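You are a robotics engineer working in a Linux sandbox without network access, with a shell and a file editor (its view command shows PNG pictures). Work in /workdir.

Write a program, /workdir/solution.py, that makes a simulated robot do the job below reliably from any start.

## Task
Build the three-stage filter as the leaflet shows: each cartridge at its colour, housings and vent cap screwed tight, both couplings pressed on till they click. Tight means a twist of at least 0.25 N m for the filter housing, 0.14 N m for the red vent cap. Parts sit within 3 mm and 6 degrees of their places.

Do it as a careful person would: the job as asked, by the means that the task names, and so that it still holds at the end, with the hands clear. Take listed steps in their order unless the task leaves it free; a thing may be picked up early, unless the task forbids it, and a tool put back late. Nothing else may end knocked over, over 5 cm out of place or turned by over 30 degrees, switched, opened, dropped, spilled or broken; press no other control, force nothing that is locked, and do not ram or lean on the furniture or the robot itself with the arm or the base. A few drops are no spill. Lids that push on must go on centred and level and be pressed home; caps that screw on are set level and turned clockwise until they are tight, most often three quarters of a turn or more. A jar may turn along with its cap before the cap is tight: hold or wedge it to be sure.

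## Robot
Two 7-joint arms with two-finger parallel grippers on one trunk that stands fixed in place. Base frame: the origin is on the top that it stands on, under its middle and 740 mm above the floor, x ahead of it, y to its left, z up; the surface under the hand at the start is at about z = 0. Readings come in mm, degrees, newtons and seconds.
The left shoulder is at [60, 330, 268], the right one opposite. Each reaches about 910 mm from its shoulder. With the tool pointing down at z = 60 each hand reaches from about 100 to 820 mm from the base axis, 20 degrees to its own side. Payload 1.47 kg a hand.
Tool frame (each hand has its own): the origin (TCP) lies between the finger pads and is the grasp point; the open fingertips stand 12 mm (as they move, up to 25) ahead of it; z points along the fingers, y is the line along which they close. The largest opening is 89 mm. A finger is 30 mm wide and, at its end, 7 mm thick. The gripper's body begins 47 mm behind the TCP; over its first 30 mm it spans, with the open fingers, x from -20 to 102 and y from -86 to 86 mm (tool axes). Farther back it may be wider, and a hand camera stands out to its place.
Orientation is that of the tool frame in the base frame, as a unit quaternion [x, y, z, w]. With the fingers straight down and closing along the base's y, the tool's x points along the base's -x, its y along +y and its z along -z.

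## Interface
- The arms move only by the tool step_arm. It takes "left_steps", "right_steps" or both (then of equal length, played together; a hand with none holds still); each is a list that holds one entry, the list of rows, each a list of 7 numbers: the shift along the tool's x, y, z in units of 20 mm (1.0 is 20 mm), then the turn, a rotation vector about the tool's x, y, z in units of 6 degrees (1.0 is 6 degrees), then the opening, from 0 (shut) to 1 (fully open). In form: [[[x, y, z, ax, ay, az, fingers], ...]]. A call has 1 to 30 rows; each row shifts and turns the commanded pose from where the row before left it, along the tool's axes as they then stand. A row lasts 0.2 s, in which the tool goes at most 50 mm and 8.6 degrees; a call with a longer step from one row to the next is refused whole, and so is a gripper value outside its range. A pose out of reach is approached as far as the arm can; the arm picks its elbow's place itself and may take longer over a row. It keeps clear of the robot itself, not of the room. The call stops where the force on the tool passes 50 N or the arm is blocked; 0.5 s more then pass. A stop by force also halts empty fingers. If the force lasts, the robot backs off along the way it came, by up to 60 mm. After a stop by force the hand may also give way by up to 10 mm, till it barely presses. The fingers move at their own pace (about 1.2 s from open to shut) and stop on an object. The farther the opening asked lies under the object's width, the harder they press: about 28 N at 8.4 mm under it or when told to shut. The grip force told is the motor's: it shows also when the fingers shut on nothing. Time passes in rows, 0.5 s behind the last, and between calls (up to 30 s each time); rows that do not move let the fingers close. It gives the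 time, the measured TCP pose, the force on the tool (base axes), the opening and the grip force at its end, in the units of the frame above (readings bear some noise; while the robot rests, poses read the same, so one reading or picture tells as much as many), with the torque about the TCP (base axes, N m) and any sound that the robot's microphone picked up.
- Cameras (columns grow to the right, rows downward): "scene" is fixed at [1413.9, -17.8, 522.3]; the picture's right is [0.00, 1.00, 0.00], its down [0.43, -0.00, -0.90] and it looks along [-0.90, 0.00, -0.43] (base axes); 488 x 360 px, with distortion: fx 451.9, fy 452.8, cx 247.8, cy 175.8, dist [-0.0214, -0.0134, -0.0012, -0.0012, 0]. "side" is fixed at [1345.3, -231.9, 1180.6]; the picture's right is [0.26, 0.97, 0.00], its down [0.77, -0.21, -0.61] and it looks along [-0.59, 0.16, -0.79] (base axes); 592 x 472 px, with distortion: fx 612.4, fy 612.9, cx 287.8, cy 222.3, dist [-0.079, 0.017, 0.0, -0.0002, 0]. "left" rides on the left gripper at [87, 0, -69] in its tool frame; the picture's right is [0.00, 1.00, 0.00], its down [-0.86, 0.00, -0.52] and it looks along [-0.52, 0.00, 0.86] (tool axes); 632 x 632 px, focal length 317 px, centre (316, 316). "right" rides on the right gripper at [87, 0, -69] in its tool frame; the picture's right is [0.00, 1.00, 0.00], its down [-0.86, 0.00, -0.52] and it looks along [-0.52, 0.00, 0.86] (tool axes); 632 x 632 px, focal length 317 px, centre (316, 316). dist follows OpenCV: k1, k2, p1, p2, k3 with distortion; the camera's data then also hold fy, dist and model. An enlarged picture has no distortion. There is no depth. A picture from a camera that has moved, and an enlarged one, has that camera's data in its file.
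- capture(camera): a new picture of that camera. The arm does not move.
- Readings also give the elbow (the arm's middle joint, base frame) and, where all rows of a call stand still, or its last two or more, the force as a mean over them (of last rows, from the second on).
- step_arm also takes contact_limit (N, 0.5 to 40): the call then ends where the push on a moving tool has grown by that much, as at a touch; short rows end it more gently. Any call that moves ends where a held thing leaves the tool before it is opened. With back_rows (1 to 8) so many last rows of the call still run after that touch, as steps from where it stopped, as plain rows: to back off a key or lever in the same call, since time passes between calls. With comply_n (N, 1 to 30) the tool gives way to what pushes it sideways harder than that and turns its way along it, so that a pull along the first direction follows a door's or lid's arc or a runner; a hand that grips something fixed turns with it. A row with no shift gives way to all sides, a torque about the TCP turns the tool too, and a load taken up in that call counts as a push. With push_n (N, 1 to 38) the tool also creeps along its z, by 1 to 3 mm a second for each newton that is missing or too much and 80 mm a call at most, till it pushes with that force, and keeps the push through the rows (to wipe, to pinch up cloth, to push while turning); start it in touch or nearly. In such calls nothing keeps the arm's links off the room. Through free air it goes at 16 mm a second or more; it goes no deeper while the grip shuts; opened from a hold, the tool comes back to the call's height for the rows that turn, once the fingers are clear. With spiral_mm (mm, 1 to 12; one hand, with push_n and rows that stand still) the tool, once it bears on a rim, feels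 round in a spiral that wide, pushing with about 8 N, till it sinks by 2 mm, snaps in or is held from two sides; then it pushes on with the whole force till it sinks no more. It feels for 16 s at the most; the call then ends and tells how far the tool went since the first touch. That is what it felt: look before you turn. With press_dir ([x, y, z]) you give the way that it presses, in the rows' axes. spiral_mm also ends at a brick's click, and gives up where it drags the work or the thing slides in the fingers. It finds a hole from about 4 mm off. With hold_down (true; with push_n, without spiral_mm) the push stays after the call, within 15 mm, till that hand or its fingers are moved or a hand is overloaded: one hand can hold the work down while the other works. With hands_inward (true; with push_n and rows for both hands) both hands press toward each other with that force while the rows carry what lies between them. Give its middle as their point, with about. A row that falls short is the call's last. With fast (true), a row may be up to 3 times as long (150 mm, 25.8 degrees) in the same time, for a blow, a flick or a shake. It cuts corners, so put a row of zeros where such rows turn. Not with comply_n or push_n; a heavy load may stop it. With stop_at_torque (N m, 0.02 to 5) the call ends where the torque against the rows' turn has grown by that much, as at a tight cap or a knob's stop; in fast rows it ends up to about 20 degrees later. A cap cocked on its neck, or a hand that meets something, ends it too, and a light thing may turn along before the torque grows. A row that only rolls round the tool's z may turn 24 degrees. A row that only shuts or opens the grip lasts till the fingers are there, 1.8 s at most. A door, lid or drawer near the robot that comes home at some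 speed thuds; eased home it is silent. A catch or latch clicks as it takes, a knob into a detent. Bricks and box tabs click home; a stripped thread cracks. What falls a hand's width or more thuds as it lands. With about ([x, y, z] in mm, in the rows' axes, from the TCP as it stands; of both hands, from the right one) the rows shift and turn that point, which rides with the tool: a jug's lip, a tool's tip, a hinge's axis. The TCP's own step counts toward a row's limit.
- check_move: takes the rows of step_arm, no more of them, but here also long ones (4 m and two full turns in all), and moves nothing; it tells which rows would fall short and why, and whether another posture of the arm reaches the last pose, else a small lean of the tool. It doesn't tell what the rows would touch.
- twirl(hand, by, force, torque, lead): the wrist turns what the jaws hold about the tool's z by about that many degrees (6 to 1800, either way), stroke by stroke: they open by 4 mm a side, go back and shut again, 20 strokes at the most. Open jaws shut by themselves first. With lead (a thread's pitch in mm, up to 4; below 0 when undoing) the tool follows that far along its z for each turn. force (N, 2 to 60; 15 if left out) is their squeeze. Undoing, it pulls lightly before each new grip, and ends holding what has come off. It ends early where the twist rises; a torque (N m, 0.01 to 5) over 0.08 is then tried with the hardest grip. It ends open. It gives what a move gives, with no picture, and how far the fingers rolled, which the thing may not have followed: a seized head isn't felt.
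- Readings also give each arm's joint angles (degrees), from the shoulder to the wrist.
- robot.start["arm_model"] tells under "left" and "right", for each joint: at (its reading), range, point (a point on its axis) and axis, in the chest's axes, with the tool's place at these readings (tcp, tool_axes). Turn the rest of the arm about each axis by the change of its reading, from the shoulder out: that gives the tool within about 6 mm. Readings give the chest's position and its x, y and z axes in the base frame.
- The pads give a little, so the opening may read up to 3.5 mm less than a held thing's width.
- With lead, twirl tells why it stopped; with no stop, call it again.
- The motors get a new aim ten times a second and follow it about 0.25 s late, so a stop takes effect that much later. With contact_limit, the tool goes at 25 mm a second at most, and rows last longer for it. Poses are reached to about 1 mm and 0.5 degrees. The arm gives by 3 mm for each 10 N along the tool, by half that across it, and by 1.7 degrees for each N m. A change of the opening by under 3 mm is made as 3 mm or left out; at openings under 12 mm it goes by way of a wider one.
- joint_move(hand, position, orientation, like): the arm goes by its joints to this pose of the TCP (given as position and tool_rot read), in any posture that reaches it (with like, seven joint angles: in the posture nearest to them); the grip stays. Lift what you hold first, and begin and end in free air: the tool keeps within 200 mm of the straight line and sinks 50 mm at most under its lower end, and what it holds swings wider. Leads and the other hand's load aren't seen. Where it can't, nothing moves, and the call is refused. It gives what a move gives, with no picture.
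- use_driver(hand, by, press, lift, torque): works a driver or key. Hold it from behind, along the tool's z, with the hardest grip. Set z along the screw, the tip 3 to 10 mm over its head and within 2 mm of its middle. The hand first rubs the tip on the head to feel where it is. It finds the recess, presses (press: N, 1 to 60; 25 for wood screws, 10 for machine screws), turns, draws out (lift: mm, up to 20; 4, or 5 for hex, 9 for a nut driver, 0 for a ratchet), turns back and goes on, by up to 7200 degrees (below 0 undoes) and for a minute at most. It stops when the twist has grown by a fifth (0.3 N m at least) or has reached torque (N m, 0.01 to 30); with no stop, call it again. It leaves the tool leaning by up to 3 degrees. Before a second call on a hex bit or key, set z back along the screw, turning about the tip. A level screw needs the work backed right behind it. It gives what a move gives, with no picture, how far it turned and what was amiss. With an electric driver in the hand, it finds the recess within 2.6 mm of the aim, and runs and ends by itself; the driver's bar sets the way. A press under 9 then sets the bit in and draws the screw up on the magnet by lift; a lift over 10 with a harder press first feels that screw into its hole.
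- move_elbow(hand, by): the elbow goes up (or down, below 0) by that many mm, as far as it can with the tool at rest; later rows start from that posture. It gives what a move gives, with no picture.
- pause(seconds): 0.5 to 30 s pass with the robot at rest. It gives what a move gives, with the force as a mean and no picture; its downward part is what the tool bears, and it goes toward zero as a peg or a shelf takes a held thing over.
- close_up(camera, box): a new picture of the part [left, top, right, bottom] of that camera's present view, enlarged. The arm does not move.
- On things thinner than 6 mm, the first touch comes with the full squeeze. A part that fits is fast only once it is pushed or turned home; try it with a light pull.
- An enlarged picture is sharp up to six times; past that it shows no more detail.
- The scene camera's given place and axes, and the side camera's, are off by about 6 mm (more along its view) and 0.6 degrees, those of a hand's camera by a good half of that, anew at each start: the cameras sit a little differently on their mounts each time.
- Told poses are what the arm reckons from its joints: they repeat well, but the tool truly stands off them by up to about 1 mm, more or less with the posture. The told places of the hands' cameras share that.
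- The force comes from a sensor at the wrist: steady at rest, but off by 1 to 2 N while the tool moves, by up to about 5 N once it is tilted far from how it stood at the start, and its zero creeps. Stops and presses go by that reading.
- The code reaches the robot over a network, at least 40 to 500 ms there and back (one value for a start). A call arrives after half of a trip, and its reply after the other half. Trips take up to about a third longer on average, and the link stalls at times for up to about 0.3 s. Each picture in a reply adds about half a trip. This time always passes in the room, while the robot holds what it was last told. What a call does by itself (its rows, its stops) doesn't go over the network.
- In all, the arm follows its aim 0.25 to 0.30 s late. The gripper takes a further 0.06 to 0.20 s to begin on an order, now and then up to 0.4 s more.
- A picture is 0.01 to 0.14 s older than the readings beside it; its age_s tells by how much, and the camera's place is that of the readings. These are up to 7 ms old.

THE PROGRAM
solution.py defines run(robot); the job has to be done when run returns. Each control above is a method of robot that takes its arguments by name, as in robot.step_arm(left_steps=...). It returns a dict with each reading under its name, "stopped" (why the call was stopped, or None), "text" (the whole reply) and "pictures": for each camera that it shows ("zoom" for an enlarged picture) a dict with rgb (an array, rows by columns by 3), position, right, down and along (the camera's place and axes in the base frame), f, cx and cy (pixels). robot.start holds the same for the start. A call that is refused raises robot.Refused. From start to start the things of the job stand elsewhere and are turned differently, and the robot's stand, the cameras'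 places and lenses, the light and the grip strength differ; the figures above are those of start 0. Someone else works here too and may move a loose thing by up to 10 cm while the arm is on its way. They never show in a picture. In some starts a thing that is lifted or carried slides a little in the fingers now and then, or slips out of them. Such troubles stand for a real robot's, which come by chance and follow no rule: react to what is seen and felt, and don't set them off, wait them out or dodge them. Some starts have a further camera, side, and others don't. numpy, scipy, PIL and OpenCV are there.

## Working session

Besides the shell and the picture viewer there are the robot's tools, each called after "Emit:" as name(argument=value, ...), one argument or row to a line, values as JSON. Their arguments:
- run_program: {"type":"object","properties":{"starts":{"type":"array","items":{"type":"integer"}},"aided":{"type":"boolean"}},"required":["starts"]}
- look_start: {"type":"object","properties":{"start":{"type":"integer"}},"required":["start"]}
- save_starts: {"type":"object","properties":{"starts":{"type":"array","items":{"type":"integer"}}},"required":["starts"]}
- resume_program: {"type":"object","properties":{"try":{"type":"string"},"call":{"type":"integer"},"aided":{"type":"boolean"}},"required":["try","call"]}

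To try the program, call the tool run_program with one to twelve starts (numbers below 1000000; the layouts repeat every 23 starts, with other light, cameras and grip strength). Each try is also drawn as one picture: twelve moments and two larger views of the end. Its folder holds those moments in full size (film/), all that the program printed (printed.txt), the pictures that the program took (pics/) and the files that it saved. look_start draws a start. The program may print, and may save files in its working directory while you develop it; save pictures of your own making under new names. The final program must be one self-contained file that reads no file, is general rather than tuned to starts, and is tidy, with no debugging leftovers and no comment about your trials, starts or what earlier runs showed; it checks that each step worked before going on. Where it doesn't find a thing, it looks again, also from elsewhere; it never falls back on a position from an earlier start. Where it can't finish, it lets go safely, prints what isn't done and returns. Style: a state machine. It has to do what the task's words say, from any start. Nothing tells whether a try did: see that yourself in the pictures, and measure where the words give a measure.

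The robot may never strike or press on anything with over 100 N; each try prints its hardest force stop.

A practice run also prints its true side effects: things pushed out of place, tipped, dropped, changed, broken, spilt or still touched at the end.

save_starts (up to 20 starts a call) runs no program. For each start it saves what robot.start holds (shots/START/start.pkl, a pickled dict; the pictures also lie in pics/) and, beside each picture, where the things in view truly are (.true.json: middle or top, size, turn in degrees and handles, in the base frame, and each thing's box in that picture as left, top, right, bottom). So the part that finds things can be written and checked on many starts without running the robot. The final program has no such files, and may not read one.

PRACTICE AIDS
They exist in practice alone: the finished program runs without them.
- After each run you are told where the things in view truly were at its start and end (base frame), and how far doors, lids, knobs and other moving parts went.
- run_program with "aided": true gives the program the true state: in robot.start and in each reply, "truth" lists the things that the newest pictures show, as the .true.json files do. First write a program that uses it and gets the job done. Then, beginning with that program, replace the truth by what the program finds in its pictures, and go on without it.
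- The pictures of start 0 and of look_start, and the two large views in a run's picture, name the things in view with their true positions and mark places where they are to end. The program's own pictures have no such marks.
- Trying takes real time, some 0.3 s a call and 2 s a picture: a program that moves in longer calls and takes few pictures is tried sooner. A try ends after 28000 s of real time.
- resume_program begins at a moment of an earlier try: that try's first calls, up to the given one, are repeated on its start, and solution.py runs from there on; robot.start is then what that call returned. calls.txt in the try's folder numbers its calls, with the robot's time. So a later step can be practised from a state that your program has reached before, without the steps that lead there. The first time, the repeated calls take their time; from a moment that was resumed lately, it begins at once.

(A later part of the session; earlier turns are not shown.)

```bash
cd /workdir && cat src/h_job.py
```

```text
# ---------------------------------------------------------------- the job

SURVEY = [((300, 190, 590), (90, 170, 0)), ((470, 230, 590), (450, 200, 0)),
          ((640, 230, 540), (800, 180, 0)), ((420, 500, 560), (430, 430, 0))]
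UNKNOWN = box(WORLD, [230, -900, 0], [1200, 900, 290])
CLUTTER = box(WORLD, [-300, -900, 0], [1200, 900, 62])
MOST_SETBACKS = 4


class Job:
    """The state machine. Each state is a method that returns the next one."""

    def __init__(self, robot):
        readings = dict(robot.start)
        self.arms = [Arm(robot, side, readings) for side in ("left", "right")]
        self.scene = Scene()
        self.planner = Planner(self.scene, self.arms)
        self.views, self.is_calibrated, self.is_board_moved, self.setbacks = [], False, False, 0
        self.part = self.seat = self.transfer = self.stop = self.in_hand = None

    def run(self):
        state = self.raise_arms
        while state:
            try:
                state = state()
            except Setback as setback:
                print(f"{state.__name__}: {setback}")
                needs_other_reach = isinstance(setback, Refusal) and self.setbacks < MOST_SETBACKS
                self.setbacks += 0.25 if needs_other_reach else 1
                if not needs_other_reach:
                    state = self.recover if self.setbacks < MOST_SETBACKS + 4 else self.finish
                elif state == self.fetch:
                    state = self.choose

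    # ---- shared moves

    def obstacles(self):
        """What a travelling arm keeps away from: also the layer in which loose things may have been moved."""
        solids = self.scene.solids(self.part if self.in_hand else None)
        return solids + [CLUTTER if self.scene.leaflet.pose else UNKNOWN]

    def start(self, reach, what):
        """Takes an arm to the first pose of a reach, with the other arm out of its way."""
        if not reach:
            raise Setback(f"no arm can {what}")
        self.arm = arm = reach.arm
        other = self.planner.other(arm)
        last = arm.linkage.follow(reach.posture, reach.poses[-1])[0]
        parking = self.planner.parking(other, np.vstack([np.linspace(arm.joints, reach.posture, 6), last]))
        if parking is not None:
            other.travel(parking, self.obstacles() + arm.linkage.solids(arm.joints))
        try:
            arm.travel(reach.posture, self.obstacles() + other.linkage.solids(other.joints))
            if not self.in_hand and abs(arm.opening - reach.opening) > 2:
                arm.jaws(reach.opening)
            if reach.poses[1:]:
                arm.try_out(reach.poses[1:])
        except Refusal:
            arm.refused.append(reach.poses[0])
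            raise
        return arm

    def find_again(self, views, errors):
        """Corrects the part's pose; if it isn't there any more, it counts as missing."""
        if not self.scene.measure(self.part, views, errors, (8, 4, 2, 1.2)):
            self.part.put(None)
            raise Setback(f"the {self.part.kind.name} is gone")

    def come_down(self, pose, gap=8.0):
        """Lowers the hand to a pose, feeling for what shouldn't be there."""
        arm = self.arm
        arm.go(Pose(pose.at + UP * (arm.aim.at[2] - pose.at[2]), pose.axes), 10.0)
        arm.settle(pose.shifted(UP * gap), 5.0, contact_limit=6)
        arm.go(pose, 2.0, contact_limit=6)

    def take(self, low, high):
        """Shuts the fingers on the part and lifts it."""
        arm, part = self.arm, self.part
        arm.jaws(0)
        if not low < arm.opening < high:
            raise Setback(f"the fingers didn't get the {part.kind.name}")
        self.in_hand, part.seat, part.is_inspected = arm.pose.inverse().then(part.pose), None, False
        balls = part.kind.balls()
        arm.load = np.c_[self.in_hand.place(balls[:, :3]), balls[:, 3]]
        arm.rise(HOVER, 8.0)

    def measure_in_hand(self):
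        """Corrects the held part's pose if it has slid or turned between the fingers."""
        arm, part = self.arm, self.part
        view = arm.look(arm.pose.place(self.in_hand.at), part.kind.height + 2 * part.kind.radius + 40)
        part.put(arm.pose.then(self.in_hand))
        if arm.is_empty:
            raise Setback(f"the {part.kind.name} has slipped out")
        to_base = np.kron(np.eye(2), arm.pose.axes.T)
        if part.kind is RING:
            self.scene.measure(part, [view], np.diag([2, 1.5, 2, 6, 6, 0.1]) @ to_base, (8, 4, 2, 1.2))
        else:
            along = [np.r_[5 * part.pose.axes[:, 2], 0, 0, 0]]
            in_plane = (np.diag([3, 0, 3, 0, 5, 0]) @ to_base)[::2]
            self.scene.measure_slide(part, view, [along, in_plane[:2], in_plane])
        self.in_hand = arm.pose.inverse().then(part.pose)

    def carrying_to(self, goal):
        """The tool's pose, near its present one, that puts the held part's axis on a goal's."""
        now = self.arm.pose.then(self.in_hand)
        swing = turn_onto(now.axes[:, 2], goal.axes[:, 2])
        return self.arm.pose.turned(swing, now.at).shifted(goal.at - now.at)

    def let_go(self, opening, height):
        arm = self.arm
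        self.part.put(arm.pose.then(self.in_hand))
        arm.jaws(opening)
        self.in_hand, arm.load = None, np.zeros((0, 4))
        arm.rise(height)

    # ---- states that get to know the scene

    def raise_arms(self):
        for arm in self.arms:
            arm.rise(max(330 - arm.pose.at[2], 0))
            out = level(arm.pose.at - arm.linkage.shoulder)
            arm.go(Pose(level(arm.linkage.shoulder) + unit(out) * min(length(out), 450) + UP * 420, arm.pose.axes))
        return self.survey

    def survey(self):
        self.views = []
        for arm in self.arms:
            mirror = np.array([1, np.sign(arm.linkage.shoulder[1]), 1])
            for eye, target in SURVEY:
                options = [(0.0, [viewing(eye * mirror, target * mirror, -90)])]
                reach = self.planner.either_arm(options, hand_balls(FULL_OPENING), self.obstacles(), FULL_OPENING, [arm])
                if reach:
                    self.views.append(self.start(reach, "survey the table").look())
        scene = self.scene
        if not self.is_calibrated:
            scene.find(scene.manifold, self.views)
            if not scene.manifold.pose:
                raise Setback("the manifold isn't to be seen")
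            self.fit_manifold(MANIFOLD.figures, [10, 6, 4])
        for thing in scene.things[1:]:
            if not thing.seat:
                thing.put(None)
                thing.is_inspected = False
        scene.find_missing(self.views)
        if not scene.leaflet.pose:
            raise Setback("the leaflet isn't to be seen")
        return self.look_further if self.is_calibrated else self.calibrate

    def fit_manifold(self, figures, reaches):
        """Corrects the manifold's pose and the arms' biases, so that all views agree."""
        manifold = self.scene.manifold
        self.scene.screen(self.views, manifold)
        manifold.put(adjust(figures, manifold.pose, self.views, freedom(shift=10, spin=2), reaches,
                            [arm.bias for arm in self.arms]))

    def calibrate(self):
        scene = self.scene
        for arm, spot in itertools.product(self.arms, NIPPLES.values()):
            target, views = scene.manifold.pose.place([*spot, 45]), []
            for distance in (230, 170):
                reach = self.planner.viewpoint(target, distance, scene.manifold, views, [arm])
                if reach:
                    views.append(self.start(reach, "look at the manifold").look(target, 160))
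            self.views += views
        self.fit_manifold(MANIFOLD.figures, [8, 5])
        self.fit_manifold(FITTINGS, [3, 2, 1.2, 0.8])
        self.is_calibrated = True
        for thing in scene.things[1:]:
            if thing.pose and not scene.measure(thing, self.views, freedom(shift=6, spin=3), (8, 4)):
                thing.put(None)
        scene.find_missing(self.views)
        return self.look_further

    def look_further(self):
        """Looks over the table from other places as long as a thing is missing."""
        known = np.array([thing.pose.at for thing in self.scene.things if thing.pose])
        low, high = known.min(0), known.max(0)
        for target in grid(np.linspace(low[0], high[0], 4), np.linspace(low[1], high[1], 3), [20.0]):
            if not self.scene.missing():
                break
            reach = self.planner.viewpoint(target, 380)
            if reach:
                self.views.append(self.start(reach, "look further").look())
                self.scene.find_missing(self.views[-2:])
        if self.scene.missing():
            raise Setback("not found: " + ", ".join(thing.kind.name for thing in self.scene.missing()))
        return self.choose

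    def inspect(self):
        """Finds out from close by how the part rests."""
        part, scene, views = self.part, self.scene, []
        target = part.pose.at
        for _ in range(2):
            reach = self.planner.viewpoint(target, 240, part, views)
            views.append(self.start(reach, f"look at the {part.kind.name}").look(target, 300))
        scene.find(part, views, box(Pose(level(target), np.eye(3)), [-130, -130, 0], [130, 130, 0]))
        if not part.pose:
            raise Setback(f"the {part.kind.name} is gone")
        self.find_again(views, freedom(shift=3, spin=5))
        if part.kind is HOUSING or part.kind in CARTRIDGES.values():
            self.tell_ends_apart(views)
        part.is_inspected = True
        return self.choose

    def tell_ends_apart(self, views):
        """Turns round the pose of a part whose outline is alike at both ends, unless its upper end is the plain one."""
        part, kind = self.part, self.part.kind
        if is_lying(part.pose):
            reach = self.planner.viewpoint(part.pose.at, 230, part, slant=42, axis=part.pose.axes[:, 2])
            views = views + [self.start(reach, f"look at the {kind.name}'s end").look(part.pose.at, 200)]
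            self.scene.screen(views, part)
        side = np.sign(part.pose.local(views[-1].camera().at)[2])
        end = part.pose.backed(-side * kind.height / 2)
        if (unevenness(views[-1], end, 0.7 * kind.radius) > 0.08) == (side > 0):
            part.put(Pose(part.pose.at, part.pose.axes * [1, -1, -1]))
        self.find_again(views, freedom(shift=2, spin=3))

    # ---- states that build

    def open_seats(self):
        """The seats of the first step that isn't done."""
        done = [part.seat for part in self.scene.parts if part.is_home]
        steps = ([seat for seat in step if seat not in done] for step in ASSEMBLY)
        return next(filter(None, steps), [])

    def choose(self):
        seats, scene = self.open_seats(), self.scene
        if not seats or self.setbacks > MOST_SETBACKS:
            return self.withdraw
        if scene.missing() or not self.is_calibrated:
            return self.survey
        for self.part in scene.parts:
            if self.part.seat and not self.part.is_home:
                return self.fasten
        pairs = [(part, seat) for seat in seats for part in scene.parts if part.kind is seat.kind and not part.seat]
        if seats[0].kind is RING:
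            if not self.is_board_moved and any(self.planner.span(ring.pose.at) < 150 for ring in scene.rings_on_pegs()):
                return self.pull_board
            self.part, self.seat = min(pairs, key=lambda pair: scene.is_flat_on_peg(pair[0]))
            return self.tip_ring if scene.is_flat_on_peg(self.part) else self.fetch_ring
        for self.part, _ in pairs:
            if not self.part.is_inspected:
                return self.inspect
        plan = self.planner.next_transfer(pairs)
        if not plan:
            return self.roll_closer
        self.part, self.seat, self.transfer = plan
        return self.fetch

    def roll_closer(self):
        part = self.part
        part.is_inspected = False
        reach = is_lying(part.pose) and self.planner.rolling(part)
        arm = self.start(reach, f"reach the {part.kind.name}")
        touch, end = reach.poses[-2:]
        self.come_down(touch.shifted(6 * UP))
        if arm.glide(touch.shifted(-5 * UP), 0.7, contact_limit=1.5):
            arm.glide(arm.aim.shifted(end.at - touch.at), 2.0, push_n=4, press_dir=(-UP @ touch.axes).tolist())
            part.put(part.pose.shifted((end.at - touch.at) / 2))
        arm.aim = arm.pose
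        arm.rise(50, 4.0)
        self.setbacks += 1
        return self.choose

    def fetch(self):
        part, hold, pick = self.part, self.transfer.hold, self.transfer.pick
        arm = self.start(pick, f"take the {part.kind.name}")
        planned = Pose(part.pose.at, pick.poses[-1].axes @ hold.tool.axes.T)
        part.put(planned)
        view = arm.look(planned.at, part.kind.height + 100)
        if not self.scene.measure(part, [view], freedom(shift=3, spin=5)):
            raise Setback(f"the {part.kind.name} isn't where it was")
        self.come_down(part.pose.then(planned.inverse().then(pick.poses[-1])))
        self.take(hold.width - 5, hold.width + 3)
        self.stop = self.transfer.stop
        return self.set_aside if self.stop else self.set_on_seat

    def hold_now(self):
        return Hold(self.in_hand.inverse(), self.arm.opening, 0)

    def set_aside(self):
        part, stop = self.part, self.stop
        reach = self.planner.place(self.arm, part, spins(stop), self.hold_now(), HOVER)
        arm = self.start(reach, f"put the {part.kind.name} down")
        self.measure_in_hand()
        tool = self.carrying_to(stop)
        arm.go(tool.shifted(UP * 5), 8.0, contact_limit=5)
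        arm.glide(tool.shifted(-1.5 * UP), 0.5, contact_limit=1.5)
        self.let_go(reach.opening + 4, HOVER)
        part.put(stop)
        return self.choose

    def set_on_seat(self):
        part, seat = self.part, self.seat
        reach = self.planner.mounting(self.arm, part, seat, self.hold_now())
        arm = self.start(reach, f"mount the {part.kind.name}")
        self.measure_in_hand()
        resting = self.carrying_to(self.scene.seat_pose(seat, seat.rests))
        height = seat.meets - seat.rests
        arm.go(resting.shifted(UP * (height + 30)), 8.0)
        arm.settle(resting.shifted(UP * (height + 14)), 4.0, contact_limit=4)
        for _ in range(3):
            arm.glide(Pose(level(arm.aim.at) + UP * (resting.at[2] - 5), resting.axes), 1.2, contact_limit=3)
            if arm.feel_in(12 if part.kind in COUPLINGS.values() else 8) and arm.pose.at[2] < resting.at[2] + 10:
                break
            arm.rise(3, 3.0)
        else:
            raise Setback(f"the {part.kind.name} doesn't go onto its seat")
        self.let_go(reach.opening, height + 40)
        part.seat = seat
        return self.fasten

    def pull_board(self):
        """Makes room for the hand between the rings and an arm's pedestal."""
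        self.part = board = self.scene.board
        rings, planned = self.scene.rings_on_pegs(), board.pose
        reach = self.planner.pulling(board, rings)
        arm = self.start(reach, "pull the board")
        self.find_again([arm.look()], freedom(shift=3, spin=1))
        grip, end = (board.pose.then(planned.inverse().then(pose)) for pose in reach.poses[-2:])
        self.come_down(grip)
        arm.jaws(0)
        self.is_board_moved = True
        arm.glide(end, 2.0, contact_limit=6)
        for thing in (board, *rings):
            thing.put(thing.pose.shifted(level(arm.pose.at - grip.at)))
        arm.jaws(reach.opening)
        arm.rise(HOVER)
        return self.choose

    def tip_ring(self):
        ring = self.part
        reach = self.planner.tip(ring)
        arm = self.start(reach, "tip a ring up")
        planned = ring.pose.at
        self.find_again([arm.look(planned, 140)], freedom(shift=4))
        pinch, rolled, shifted, leaning = (pose.shifted(ring.pose.at - planned) for pose in reach.poses[-5:-1])
        self.come_down(pinch, 12.0)
        arm.jaws(52)
        arm.go(rolled, 2.5)
        arm.go(shifted, 2.0)
        arm.glide(leaning, 1.0, contact_limit=2.5)
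        arm.jaws(64)
        arm.rise(HOVER, 8.0)
        toward = unit(level(shifted.at - rolled.at))
        ring.put(Pose(ring.pose.at + 11 * toward, turn(np.cross(UP, toward), RING_LEAN)))
        return self.fetch_ring

    def fetch_ring(self):
        ring = self.part
        reach = self.planner.pick_ring(ring)
        arm = self.start(reach, "take the ring")
        planned = reach.poses[-1]
        toward = unit(level(ring.pose.at - planned.at))
        self.find_again([arm.look(ring.pose.at, 140)], freedom(shift=4, lift=0.7, lean=6))
        if self.scene.is_flat_on_peg(ring):
            raise Setback("the ring doesn't lean on its peg")
        tool = Pose(level(ring.pose.at) - RING_WALL * toward + UP * planned.at[2], planned.axes)
        self.come_down(tool.shifted(3 * UP), 14.0)
        arm.glide(tool.shifted(-UP), 0.25, contact_limit=0.8)
        self.take(4, 16)
        return self.set_ring

    def set_ring(self):
        ring, seat, arm = self.part, self.seat, self.arm
        self.measure_in_hand()
        reach = self.planner.mounting_ring(arm, ring, seat, self.hold_now())
        self.start(reach, "mount the ring")
        self.measure_in_hand()
        goal = self.scene.seat_pose(seat, BOSS_TOP + 2.5)
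        tool = self.carrying_to(goal)
        # The hand leans outward, so that the finger inside the ring gets past the spigot.
        outward = unit(level(tool.at - goal.at))
        lean = np.clip(RING_LEAN + 1 - angle(tool.axes[:, 2], -UP), 0, 6)
        tool = tool.turned(turn(np.cross(UP, outward), lean), goal.at)
        arm.go(tool.shifted(UP * 40), 8.0)
        arm.settle(tool.shifted(UP * 26), 4.0)
        for offset in (0.3, 1.1, 1.9):
            arm.go(Pose(level(tool.at) + offset * outward + UP * (arm.aim.at[2] + 2), tool.axes))
            arm.glide(tool.shifted(offset * outward - 4 * UP), 0.8, contact_limit=1.5)
            if arm.pose.at[2] < tool.at[2] + 5:
                break
        self.let_go(reach.opening, HOVER)
        ring.seat = seat
        return self.check

    def fasten(self):
        kind = self.part.kind
        if kind is RING:
            return self.press_ring
        if kind in (CAP, HOUSING):
            return self.screw_tight
        return self.press_coupling if kind in COUPLINGS.values() else self.check

    def press_ring(self):
        ring, seat = self.part, self.part.seat
        yaws = bearing(ring.pose.axes[:, 2]) + np.array([0, 180, 30, 210, -30, 150])
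        reach = self.planner.over_seat(ring, seat.ends + 2, 50, 50, yaws=yaws)
        arm = self.start(reach, "press the ring down")
        tool = reach.poses[-1]
        self.come_down(tool.shifted(UP * 18))
        arm.glide(tool.shifted(-0.5 * UP), 1.0, contact_limit=12)
        arm.rise(HOVER)
        return self.check

    def screw_tight(self):
        part, seat = self.part, self.part.seat
        width = 2 * part.kind.radius
        depth, squeeze, torque, lead = (13, 15, 0.2, 1) if part.kind is CAP else (22, 20, 0.4, 3)
        tips = seat.rests + part.kind.height / 2 - depth
        reach = self.planner.over_seat(part, tips, width, width + 14, [-25, -50, -75, -25, 25, 50, 75])
        arm = self.start(reach, f"screw the {part.kind.name} on")
        self.come_down(reach.poses[-8])
        for _ in range(6):
            reply = arm.call("twirl", hand=arm.side, by=360, force=squeeze, torque=torque, lead=lead)
            if reply["stopped"]:
                break
        arm.aim = arm.pose
        arm.jaws(width + 14)
        arm.rise(HOVER)
        if "rose to the torque" not in (reply["stopped"] or ""):
            raise Setback(f"the {part.kind.name} didn't get tight")
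        return self.check

    def press_coupling(self):
        """Starts the coupling upright, held by its sleeve; then, held crosswise by its collar, presses it home."""
        part, seat = self.part, self.part.seat
        reach = self.planner.over_seat(part, seat.ends - 17, 25, 38, [30, 60, 90])
        arm = self.start(reach, f"press the {part.kind.name} on")
        proud = np.clip(part.pose.at[2] - seat.ends, 3, seat.rests - seat.ends)
        by_sleeve = reach.poses[-4].shifted(UP * proud)
        self.come_down(by_sleeve)
        arm.has_clicked = False
        sunk = self.push(12)
        if not arm.has_clicked:
            by_collar = reach.poses[-1].shifted(UP * (proud - sunk + 18.5))
            arm.go(Pose(by_collar.at, by_sleeve.axes), 5.0)
            arm.settle(by_collar, 10.0)
            self.push(42)
        arm.rise(HOVER)
        if not arm.has_clicked:
            return self.check
        part.put(self.scene.seat_pose(seat, seat.ends))
        part.is_home, self.setbacks = True, 0
        return self.choose

    def push(self, force):
        """Grips, pushes down until there is a click or that force, eases off and lets go. Returns the way made."""
        arm = self.arm
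        zero, top, opening = arm.force, arm.pose.at[2], arm.asked
        arm.jaws(0)
        for _ in range(45):
            load = arm.force - zero
            if arm.has_clicked or load[2] > force or top - arm.pose.at[2] > 14:
                break
            arm.go(arm.aim.shifted(np.clip(0.2 * level(load), -0.8, 0.8) - 1.5 * UP))
        sunk = top - arm.pose.at[2]
        for _ in range(12):
            load = arm.force - zero
            if load[2] < 2.5:
                break
            arm.go(arm.aim.shifted(0.2 * level(load) + min(0.35 * load[2], 6) * UP))
        arm.jaws(opening)
        return sunk

    def check(self):
        """Looks whether the part is home on its seat; in doubt, from a second side as well."""
        part, seat, views = self.part, self.part.seat, []
        home, resting = (self.scene.seat_pose(seat, height) for height in (seat.ends, seat.rests))
        errors = freedom(shift=1.5, lift=5, lean=10) if part.kind is RING else freedom(shift=0.3, lift=8, lean=0.5)
        while len(views) < 2 and not part.is_home:
            part.put(home)
            reach = self.planner.viewpoint(home.at, 200, part, views, slant=30 if part.kind is RING else 45)
            views.append(self.start(reach, f"look at the {part.kind.name}").look(home.at, part.kind.height + 100))
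            is_there = self.scene.measure(part, views, errors, (6, 3, 2, 1.2), [resting])
            miss = part.pose.at - home.at
            part.is_home = is_there and max(miss[2], length(miss[:2])) < 2.2 and angle(part.pose.axes[:, 2], UP) < 5.5
        if not is_there:
            part.seat = None
            part.put(None)
            raise Setback(f"the {part.kind.name} isn't on its seat")
        self.setbacks = 0 if part.is_home else self.setbacks + 1
        if part.is_home:
            part.put(home)
        return self.choose

    # ---- states that go on after a setback, or end the job

    def recover(self):
        """Gets the hand off whatever it met."""
        arm, part = self.arm, self.part
        arm.aim = arm.pose
        if self.in_hand:
            part.put(arm.pose.then(self.in_hand))
        if part and not part.seat:
            part.is_inspected = False
        if arm.is_empty or not self.in_hand:
            self.in_hand, arm.load = None, np.zeros((0, 4))
            if arm.asked < arm.opening + 2:
                arm.jaws(arm.opening + 10)
        arm.glide(arm.aim.shifted(UP * np.clip(240 - arm.pose.at[2], 20, HOVER)), 5.0, contact_limit=15)
        if not self.in_hand:
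            return self.choose
        if self.setbacks > MOST_SETBACKS + 1:
            return self.let_down
        return self.set_ring if part.kind is RING else self.put_back

    def put_back(self):
        for spot in self.planner.free_spots(self.part):
            for self.stop in self.planner.stops(self.arm, self.part, spot, self.hold_now()):
                return self.set_aside
        return self.let_down

    def let_down(self):
        """Sets down what the hand holds on whatever lies under it."""
        arm = self.arm
        arm.glide(arm.pose.shifted(-arm.pose.at[2] * UP), 1.5, contact_limit=2)
        self.let_go(arm.opening + 10, HOVER)
        return self.choose

    def withdraw(self):
        """Takes the hands clear of the work."""
        for arm in self.arms:
            other = self.planner.other(arm)
            posture = min(self.planner.folded(arm), key=lambda joints: abs(joints[0]), default=arm.joints)
            arm.travel(posture, self.obstacles() + other.linkage.solids(other.joints))
        return self.finish

    def finish(self):
        done = [part.seat for part in self.scene.parts if part.is_home]
        for seat in itertools.chain(*ASSEMBLY):
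            if seat not in done:
                print(f"not done: the {seat.kind.name} at {seat.spot} on the manifold")
        return None


def run(robot):
    Job(robot).run()
```

```bash
cd /workdir && cat src/g_plan.py src/f_scene.py
```

```text
# ---------------------------------------------------------------- planning

HOVER = 95.0
SIGHT = np.array([-np.sin(np.radians(15)), 0.0, np.cos(np.radians(15))])
YAWS = np.arange(0, 360, 15)
RING_LEAN = 18.0
RING_WALL = 21.8
ROLL_ANGLE = 25.0
BOARD_SHIFT = 32.0

Reach = namedtuple("Reach", "cost arm posture poses opening")
Reach.__doc__ = """A posture that an arm travels to, and the poses that it then goes through straight."""

Transfer = namedtuple("Transfer", "cost hold pick stop")
Transfer.__doc__ = """How a part is taken, and the spot where it is put down on its way, if any."""


def cheapest(plans):
    return min(filter(None, plans), key=lambda plan: plan.cost, default=None)


def descent(pose, height):
    """Poses from that height straight down to a pose."""
    return [pose.shifted(UP * z) for z in np.linspace(height, 0, int(height / 45) + 2)]


def from_above(spot, tips, opening, yaw):
    """The upright tool over a spot, with its fingertips at a height and closing along a bearing."""
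    return Pose(level(spot) + UP * (tips + fingertip(opening)), frame(-UP, heading(yaw)))


def viewing(eye, target, yaw):
    """The tool's pose with its camera at the eye and the target well clear of the fingers."""
    axes = frame(target - eye, heading(yaw)) @ frame(SIGHT, [0, 1, 0]).T
    return Pose(eye - axes @ LENS, axes)


def is_lying(pose):
    return abs(pose.axes[2, 2]) < 0.7


def spins(pose):
    """A round part's pose, spun about its axis to each side that a hand may come from, with costs."""
    axis = pose.axes[:, 2]
    if not is_lying(pose):
        return [(0.0, Pose(pose.at, frame(axis, heading(yaw)))) for yaw in YAWS]
    axes = frame(axis, np.cross(axis, UP))
    return [(abs(roll) / 25, Pose(pose.at, axes @ turn(UP, roll))) for roll in (0, -12, 12, -22, 22, -32, 32)]


def tipping(centre, toward, side):
    """Poses that pinch a ring from outside, roll it, and leave it leaning on its peg."""
    pinch = from_above(centre, PEG_TOP - 6.5, 58, bearing(side * toward))
    pivot = level(centre) + 25 * toward + (PEG_TOP - 4) * UP
    rolled = pinch.turned(turn(np.cross(UP, toward), 13), pivot).shifted(0.4 * UP)
    leaning = rolled.shifted(10 * toward - 4.5 * UP)
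    return [pinch, rolled, rolled.shifted(6.5 * toward), leaning, leaning.shifted(HOVER * UP)]


class Planner:
    def __init__(self, scene, arms):
        self.scene, self.arms = scene, arms

    def other(self, arm):
        return self.arms[1 - self.arms.index(arm)]

    @staticmethod
    def best_reach(arm, options, balls, solids, opening, near=None):
        """The cheapest of the options, each a cost with poses, that an arm can go through."""
        lowest = [min(poses, key=lambda pose: pose.at[2]) for _, poses in options]
        hands = np.array([pose.place(balls[:, :3]) for pose in lowest])
        room = clearance(hands, balls[:, 3], [solid for solid in solids if solid is not TABLE], 18.0)
        own_room = clearance(hands, balls[:, 3], PEDESTAL_ZONES, 24.0)
        costs = np.array([cost for cost, _ in options]) + (18 - room) / 8 + (24 - own_room) / 5
        usable = np.min([room, own_room, (hands[..., 2] - balls[:, 3]).min(1)], 0) > LEAST_GAP
        best = None
        for i in np.argsort(costs):
            if best and best.cost < costs[i] + 0.6:
                break
            found = usable[i] and arm.posture_for(options[i][1], balls, solids, near)
            if found and (not best or costs[i] + found[1] < best.cost):
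                best = Reach(costs[i] + found[1], arm, found[0], options[i][1], opening)
        return best

    def either_arm(self, options, balls, solids, opening, arms=None):
        return cheapest(self.best_reach(arm, options, balls, solids, opening, arm.joints)
                        for arm in arms or self.arms)

    def viewpoint(self, target, distance, thing=None, shun=(), arms=None, slant=25, axis=UP):
        """A reach from which a hand's camera sees a point: best at that slant to the axis, and from
        another side, and rolled another way, than in the views to shun."""
        screens = MAST + PEDESTALS + [s for t in self.scene.things if t is not thing for s in t.shape]
        options = []
        for slope, yaw in itertools.product((8, 25, 40, 52), range(0, 360, 45)):
            eye = target + distance * turn(heading(yaw), slope) @ UP
            rays = target + grid([-15, 15], [-15, 15], [5]) - eye
            seen_at = min(angle(eye - target, axis), angle(target - eye, axis))
            cost = 4 * (ray_lengths(eye, rays, screens) < 1).mean() + ((seen_at - slant) / 15) ** 2
            cost += sum(max(50 - angle(eye - target, view.told.at - target), 0) / 12 for view in shun)
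            for roll in (0, -70, 70, 180):
                tool = viewing(eye, target, yaw + roll)
                likeness = sum(max(120 - angle(tool.axes[:, 1], view.told.axes[:, 0]), 0) / 60 for view in shun)
                options.append((cost + likeness + abs(roll) / 200, [tool]))
        balls = hand_balls(FULL_OPENING) + [0, 0, 0, 20]
        return self.either_arm(options, balls, self.scene.solids(), FULL_OPENING, arms)

    def pick(self, arm, part, pose, hold):
        """A reach that takes a part at a pose. Where the table is in the way, the fingers reach less deep."""
        solids = self.scene.solids(part)
        for extra, play in ((0, 16), (1, 8)):
            balls, options = np.vstack([hand_balls(hold.width), hand_balls(hold.width + play)]), []
            for cost, spun in spins(pose):
                tool = spun.then(hold.tool)
                lowest = (tool.place(balls[:, :3])[:, 2] - balls[:, 3]).min()
                back = np.clip((2 - lowest) / max(-tool.axes[2, 2], 0.1), 0, hold.spare)
                options.append((cost + extra + back / 12, descent(tool.backed(back), HOVER)))
            reach = self.best_reach(arm, options, balls, solids, hold.width + play)
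            if reach:
                return reach
        return None

    def place(self, arm, part, goals, hold, height):
        """A reach that lowers a part from a height to one of the goals, each a cost with a pose."""
        options = [(cost, descent(goal.then(hold.tool), height)) for cost, goal in goals]
        balls = np.vstack([hand_balls(hold.width), hand_balls(hold.width + 10)])
        return self.best_reach(arm, options, balls, self.scene.solids(part), hold.width + 10)

    def mounting(self, arm, part, seat, hold):
        goals = spins(self.scene.seat_pose(seat, seat.rests))
        return self.place(arm, part, goals, hold, seat.meets - seat.rests + 40)

    def holds(self, kind):
        """Each arm with each way to hold a part, and its cost."""
        return [(rank / 6, arm, hold) for rank, hold in enumerate(kind.holds) for arm in self.arms]

    def direct(self, part, pose, seat, mountings):
        """The cheapest way to take a part at a pose and mount it in one go."""
        best = None
        for i, (cost, arm, hold) in enumerate(self.holds(part.kind)):
            if best and best.cost < cost + 2:
                break
            if i not in mountings:
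                mountings[i] = self.mounting(arm, part, seat, hold)
            pick = mountings[i] and self.pick(arm, part, pose, hold)
            best = cheapest([best, pick and Transfer(cost + pick.cost + mountings[i].cost, hold, pick, None)])
        return best

    def free_spots(self, part):
        """Free places among the things on the table, the handiest first."""
        known = [thing.pose.at[:2] for thing in self.scene.things if thing.pose]
        hull = cv2.convexHull(np.float32(known + [arm.linkage.shoulder[:2] for arm in self.arms]))
        cells = grid(np.arange(0, 800, 20), np.arange(-600, 600, 20), [30.0])
        cells = cells[[cv2.pointPolygonTest(hull, tuple(cell[:2]), True) > -10 for cell in cells]]
        solids = [solid for solid in self.scene.solids(part) if solid is not TABLE] + PEDESTALS
        room = clearance(cells[:, None], np.zeros(1), solids, 130.0)
        spans = np.array([length(level(cells - arm.linkage.shoulder)) for arm in self.arms])
        costs = np.where(room > part.kind.height / 2 + 20, np.abs(spans - 450).max(0) / 5 - room, np.inf)
        spots = []
        while len(spots) < 5 and costs.min() < np.inf:
            spots.append(level(cells[costs.argmin()]))
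            costs[length(cells - cells[costs.argmin()]) < 90] = np.inf
        return spots

    def stops(self, arm, part, spot, hold):
        """Poses in which an arm can put a part down at a spot: standing, or lying this way or that."""
        kind = part.kind
        choices = [spins(Pose(spot + UP * kind.height / 2, np.eye(3)))]
        if kind is not RING:
            choices += [spins(Pose(spot + UP * kind.radius, frame(heading(yaw))))[:3] for yaw in range(0, 360, 45)]
        reaches = [self.place(arm, part, goals, hold, HOVER) for goals in choices]
        reaches = sorted(filter(None, reaches), key=lambda reach: reach.cost)
        return [reach.poses[-1].then(hold.tool.inverse()) for reach in reaches]

    def staged(self, part, pose, seat, mountings):
        """A way to take a part at a pose to a free spot, from where it can be mounted."""
        picks = [(cost, hold, self.pick(arm, part, pose, hold)) for cost, arm, hold in self.holds(part.kind)]
        picks = sorted([entry for entry in picks if entry[2]], key=lambda entry: entry[0] / 3 + entry[2].cost)
        for spot, (_, hold, pick) in itertools.product(self.free_spots(part), picks[:4]):
            for stop in self.stops(pick.arm, part, spot, hold)[:4]:
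                if self.direct(part, stop, seat, mountings):
                    return Transfer(pick.cost, hold, pick, stop)
        return None

    def next_transfer(self, pairs):
        """The first of the pairs of part and seat that can be done, with its transfer."""
        for margin in (LEAFLET_MARGIN, -1.0):
            self.scene.leaflet.keep_off(margin)
            mountings = {seat: {} for _, seat in pairs}
            for is_staged, (part, seat) in itertools.product((False, True), pairs):
                plan = self.staged if is_staged else self.direct
                transfer = plan(part, part.pose, seat, mountings[seat])
                if transfer:
                    return part, seat, transfer
        return None

    def rolling(self, part):
        """A reach that sets the fingertips on a lying part, just past its top, and rolls it toward the arm."""
        axis, radius, reaches = part.pose.axes[:, 2], part.kind.radius, []
        balls, own, solids = hand_balls(part.kind.height / 2), part.kind.balls(), self.scene.solids(part)
        for arm in self.arms:
            home = unit(level(arm.linkage.shoulder - part.pose.at))
            back = unit(home - axis * (home @ axis))
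            rolled = part.pose.shifted(1.2 * radius * back + 3 * UP).place(own[:, :3])
            if back @ home < 0.5 or clearance(rolled[None], own[:, 3], solids + PEDESTALS)[0] < 0:
                continue
            touch, options = part.pose.at + radius * turn(np.cross(back, UP), ROLL_ANGLE) @ UP, []
            for tilt, side in itertools.product((50, 40, 60), (1, -1)):
                axes = frame(turn(np.cross(UP, back), tilt) @ -UP, side * axis)
                tool = Pose(touch - axes @ [-15 * np.sign(axes[2, 0]), 0, fingertip(part.kind.height / 2)], axes)
                stroke = back * 4 * radius * np.radians(ROLL_ANGLE)
                options.append((4 * (1 - back @ home), descent(tool, 50) + [tool.shifted(stroke)]))
            reaches.append(self.best_reach(arm, options, balls, solids, part.kind.height / 2))
        return cheapest(reaches)

    def span(self, spot):
        """How far a spot lies from the nearer shoulder."""
        return min(length(level(spot - arm.linkage.shoulder)) for arm in self.arms)

    def pulling(self, board, rings):
        """A reach that takes the board across its width and pulls its rings away from the pedestals."""
        solids, options = self.scene.solids(board, *rings), []
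        outline = board.pose.place(grid(np.linspace(-125, 125, 11), [-35, 35], [6]))
        for way, along, flip in itertools.product(BOARD_SHIFT * heading(YAWS), (-105, 0, 105), (90, 270)):
            gap = clearance((outline + way)[None], np.zeros(len(outline)), solids + PEDESTALS)[0]
            gain = min(self.span(ring.pose.at + way) for ring in rings)
            grip = from_above(board.pose.place([along, 0, 0]), 2, 70, bearing(board.pose.axes[:, 0]) + flip)
            options.append((50 * (gap < 3) - gain / 3, descent(grip, HOVER) + [grip.shifted(way)]))
        return self.either_arm(options, np.vstack([hand_balls(70), hand_balls(82)]), solids, 82)

    def tip(self, ring):
        """A reach that tips a ring up on its peg, best along the board."""
        along = bearing(self.scene.board.pose.axes[:, 0])
        options = []
        for yaw, side in itertools.product(YAWS, (1, -1)):
            pinch, *rest = tipping(ring.pose.at, heading(along + yaw), side)
            options.append((2.0 if yaw % 180 else 0.0, descent(pinch, HOVER) + rest))
        balls = np.vstack([hand_balls(55), hand_balls(64)])
        return self.either_arm(options, balls, self.scene.solids(ring, self.scene.board), 66)

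    def pick_ring(self, ring):
        """A reach that takes a ring by its wall, where that stands highest."""
        lean = level(ring.pose.axes[:, 2])
        floor = PEG_TOP if self.scene.is_on_peg(ring) else max(ring.pose.at[2] - 2.5, 2)
        yaws = [bearing(lean)] if length(lean) > 0.1 else YAWS
        options = [(0.0, descent(from_above(ring.pose.at - RING_WALL * heading(yaw), floor, 12, yaw + flip), HOVER))
                   for yaw in yaws for flip in (0, 180)]
        balls = np.vstack([hand_balls(12), hand_balls(24)])
        return self.either_arm(options, balls, self.scene.solids(ring, self.scene.board), 24)

    def mounting_ring(self, arm, ring, seat, hold):
        goals = spins(self.scene.seat_pose(seat, BOSS_TOP + 3))
        options = [(cost, descent(goal.then(hold.tool), HOVER)) for cost, goal in goals]
        balls = hand_balls(16)
        above = balls[:, 2] < -10
        return self.best_reach(arm, options, balls[above], self.scene.solids(ring), 16)

    def over_seat(self, part, tips, width, opening, sweep=(), yaws=YAWS):
        """A reach with the upright tool over a mounted part, from which the hand can roll through a sweep."""
        spot = self.scene.seat_pose(part.seat, 0).at
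        balls = np.vstack([hand_balls(width), hand_balls(opening)])
        for lean, hover in ((0, 70), (0, 45), (1.5, 45), (3, 45)):
            reaches = []
            for arm in self.arms:
                tilt = turn(unit(np.cross(spot - arm.linkage.shoulder, UP)), lean)
                options = []
                for yaw in yaws:
                    poses = [from_above(spot, tips, width, yaw - roll).turned(tilt, spot + UP * tips)
                             for roll in (0, *sweep)]
                    options.append((0.0, descent(poses[0], hover) + poses[1:]))
                reaches.append(self.best_reach(arm, options, balls, self.scene.solids(part), opening, arm.joints))
            if any(reaches):
                return cheapest(reaches)
        return None

    def folded(self, arm):
        """Free postures with the arm drawn in and its hand high."""
        postures = np.array([[swing, -25, 0, 65, 0, 90, 0] for swing in range(-160, 161, 20)], float)
        return postures[arm.gaps(postures, hand_balls(FULL_OPENING), self.scene.solids()) > TRAVEL_GAP]

    def parking(self, arm, busy):
        """A folded posture for an arm that clears the other one's postures; None if it may stay."""
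        linkage, balls = self.other(arm).linkage, hand_balls(FULL_OPENING)
        tool, (links, radii) = linkage.tool(busy), linkage.link_balls(busy)
        points = np.concatenate([tool.at[:, None] + balls[:, :3] @ np.swapaxes(tool.axes, 1, 2), links], 1)
        postures = np.vstack([arm.joints, self.folded(arm)])
        room = np.array([clearance(points, np.r_[balls[:, 3], radii], arm.linkage.solids(joints), 90.0).min()
                         for joints in postures])
        best = (room - length(postures - arm.joints) / 15).argmax()
        return postures[best] if best else None


# ---------------------------------------------------------------- the model of the table top

WORK_AREA = box(WORLD, [-200, -680, 0], [1000, 680, 0])
LEAST_SCORE = 0.25
LEAFLET_MARGIN = 6.0


class Thing:
    """One thing on the table. Its pose is None while it isn't known."""

    def __init__(self, kind, margin=1.0):
        self.kind, self.margin = kind, margin
        self.seat, self.is_inspected, self.is_home = None, False, False
        self.put(None)

    def put(self, pose):
        self.pose = pose
        self.shape = [solid.moved(pose) for solid in self.kind.solids] if pose else []
        self.keep_off(self.margin)

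    def keep_off(self, margin):
        self.margin, self.solids = margin, [solid.moved(WORLD, margin) for solid in self.shape]


class Scene:
    def __init__(self):
        self.manifold, self.leaflet, self.board = Thing(MANIFOLD, 0.0), Thing(LEAFLET, LEAFLET_MARGIN), Thing(BOARD)
        kinds = [RING] * 3 + [HOUSING] * 3 + [*CARTRIDGES.values(), CAP, *COUPLINGS.values()]
        self.parts = [Thing(kind) for kind in kinds]
        self.things = [self.manifold, self.leaflet, self.board] + self.parts

    def seat_pose(self, seat, height):
        return Pose(self.manifold.pose.place([*seat.spot, height]), np.eye(3))

    def is_on_peg(self, ring):
        return min(length(level(ring.pose.at - self.board.pose.place([*peg, 0]))) for peg in PEGS) < 25

    def is_flat_on_peg(self, ring):
        return self.is_on_peg(ring) and angle(ring.pose.axes[:, 2], UP) < 9

    def rings_on_pegs(self):
        return [part for part in self.parts if part.kind is RING and self.is_on_peg(part)]

    def missing(self):
        return [thing for thing in self.things if not thing.pose]

    def solids(self, *without):
        """The obstacles; among them is a fence against the room, which the cameras don't survey."""
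        spots = np.array([thing.pose.at for thing in self.parts if thing.pose] + [np.zeros(3)])
        low, high = np.minimum(spots.min(0) + 150, [60, -330, 0]), np.maximum(spots.max(0) - 150, [0, 330, 0])
        fence = Outside(box(WORLD, [low[0], low[1], -500], [900, high[1], 800]), 345)
        return [TABLE, fence] + MAST + [s for t in self.things if t not in without for s in t.solids]

    def screen(self, views, *without):
        solids = [solid for thing in self.things if thing not in without for solid in thing.shape]
        for view in views:
            view.hide_behind(solids)

    def find(self, thing, views, area=WORK_AREA):
        """Searches the views for a thing, and puts it where it shows best."""
        kind, tries = thing.kind, 9000
        self.screen(views, thing)
        if kind is MANIFOLD:
            stances = turned_stances(np.arange(0, 360, 2.5))
        elif kind is LEAFLET:
            stances = turned_stances(bearing(self.manifold.pose.axes[:, 0]) + np.arange(-40, 41, 5))
            area, tries = box(self.manifold.pose, [-250, 110, 0], [250, 400, 0]), 30000
        else:
            stances = turned_stances(np.arange(0, 180, 5)) if kind is BOARD else resting_stances(kind)
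        others = MAST + PEDESTALS + [s for t in self.things if t is not thing for s in t.shape]
        thing.put(None)
        for value, pose in search(kind, stances, views, area, tries=tries):
            core = np.array([[pose.place(solid.pose.at) for solid in kind.solids]])
            if value > LEAST_SCORE and clearance(core, np.zeros(core.shape[1]), others)[0] > 0.6 * kind.radius:
                thing.put(pose)
                return

    def find_ring(self, ring, views):
        """Looks for a ring on the board's free pegs, then on the table."""
        self.screen(views, ring)
        taken = [part.pose.at for part in self.parts if part.kind is RING and part.pose]
        for peg in PEGS if self.board.pose else []:
            pose = Pose(self.board.pose.place([*peg, PEG_TOP - 0.7]), np.eye(3))
            if all(length(pose.at - at) > 40 for at in taken):
                pose = adjust(RING.figures, pose, views, freedom(shift=4), [6, 3])
                if score(RING, pose, views) > LEAST_SCORE:
                    ring.put(pose)
                    return
        self.find(ring, views)

    def measure(self, thing, views, errors, reaches=(5, 2.5, 1.2), guesses=()):
        """Corrects a thing's pose, or the best of other guesses, by the views; tells whether they show it there."""
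        self.screen(views, thing)
        poses = [adjust(thing.kind.figures, guess, views, errors, reaches) for guess in (thing.pose, *guesses)]
        pose = max(poses, key=lambda pose: score(thing.kind, pose, views))
        is_there = score(thing.kind, pose, views) > LEAST_SCORE
        if is_there:
            thing.put(pose)
        return is_there

    def measure_slide(self, part, view, slides):
        """Corrects a held part's pose, if the view plainly shows a slide, by the first kind that fits well."""
        self.screen([view], part)
        poses = [part.pose] + [adjust(part.kind.figures, part.pose, [view], errors, reaches)
                               for errors in slides for reaches in ((4, 2, 1.2), (14, 8, 4, 2, 1.2))]
        scores = np.array([score(part.kind, pose, [view]) for pose in poses])
        if scores.max() > max(0.45, scores[0] + 0.15):
            part.put(poses[np.argmax(1.15 * scores + 0.02 > scores.max())])

    def find_missing(self, views):
        for thing in self.missing():
            if thing.kind is RING:
                self.find_ring(thing, views)
            elif thing is self.manifold or self.manifold.pose:
                self.find(thing, views)
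```

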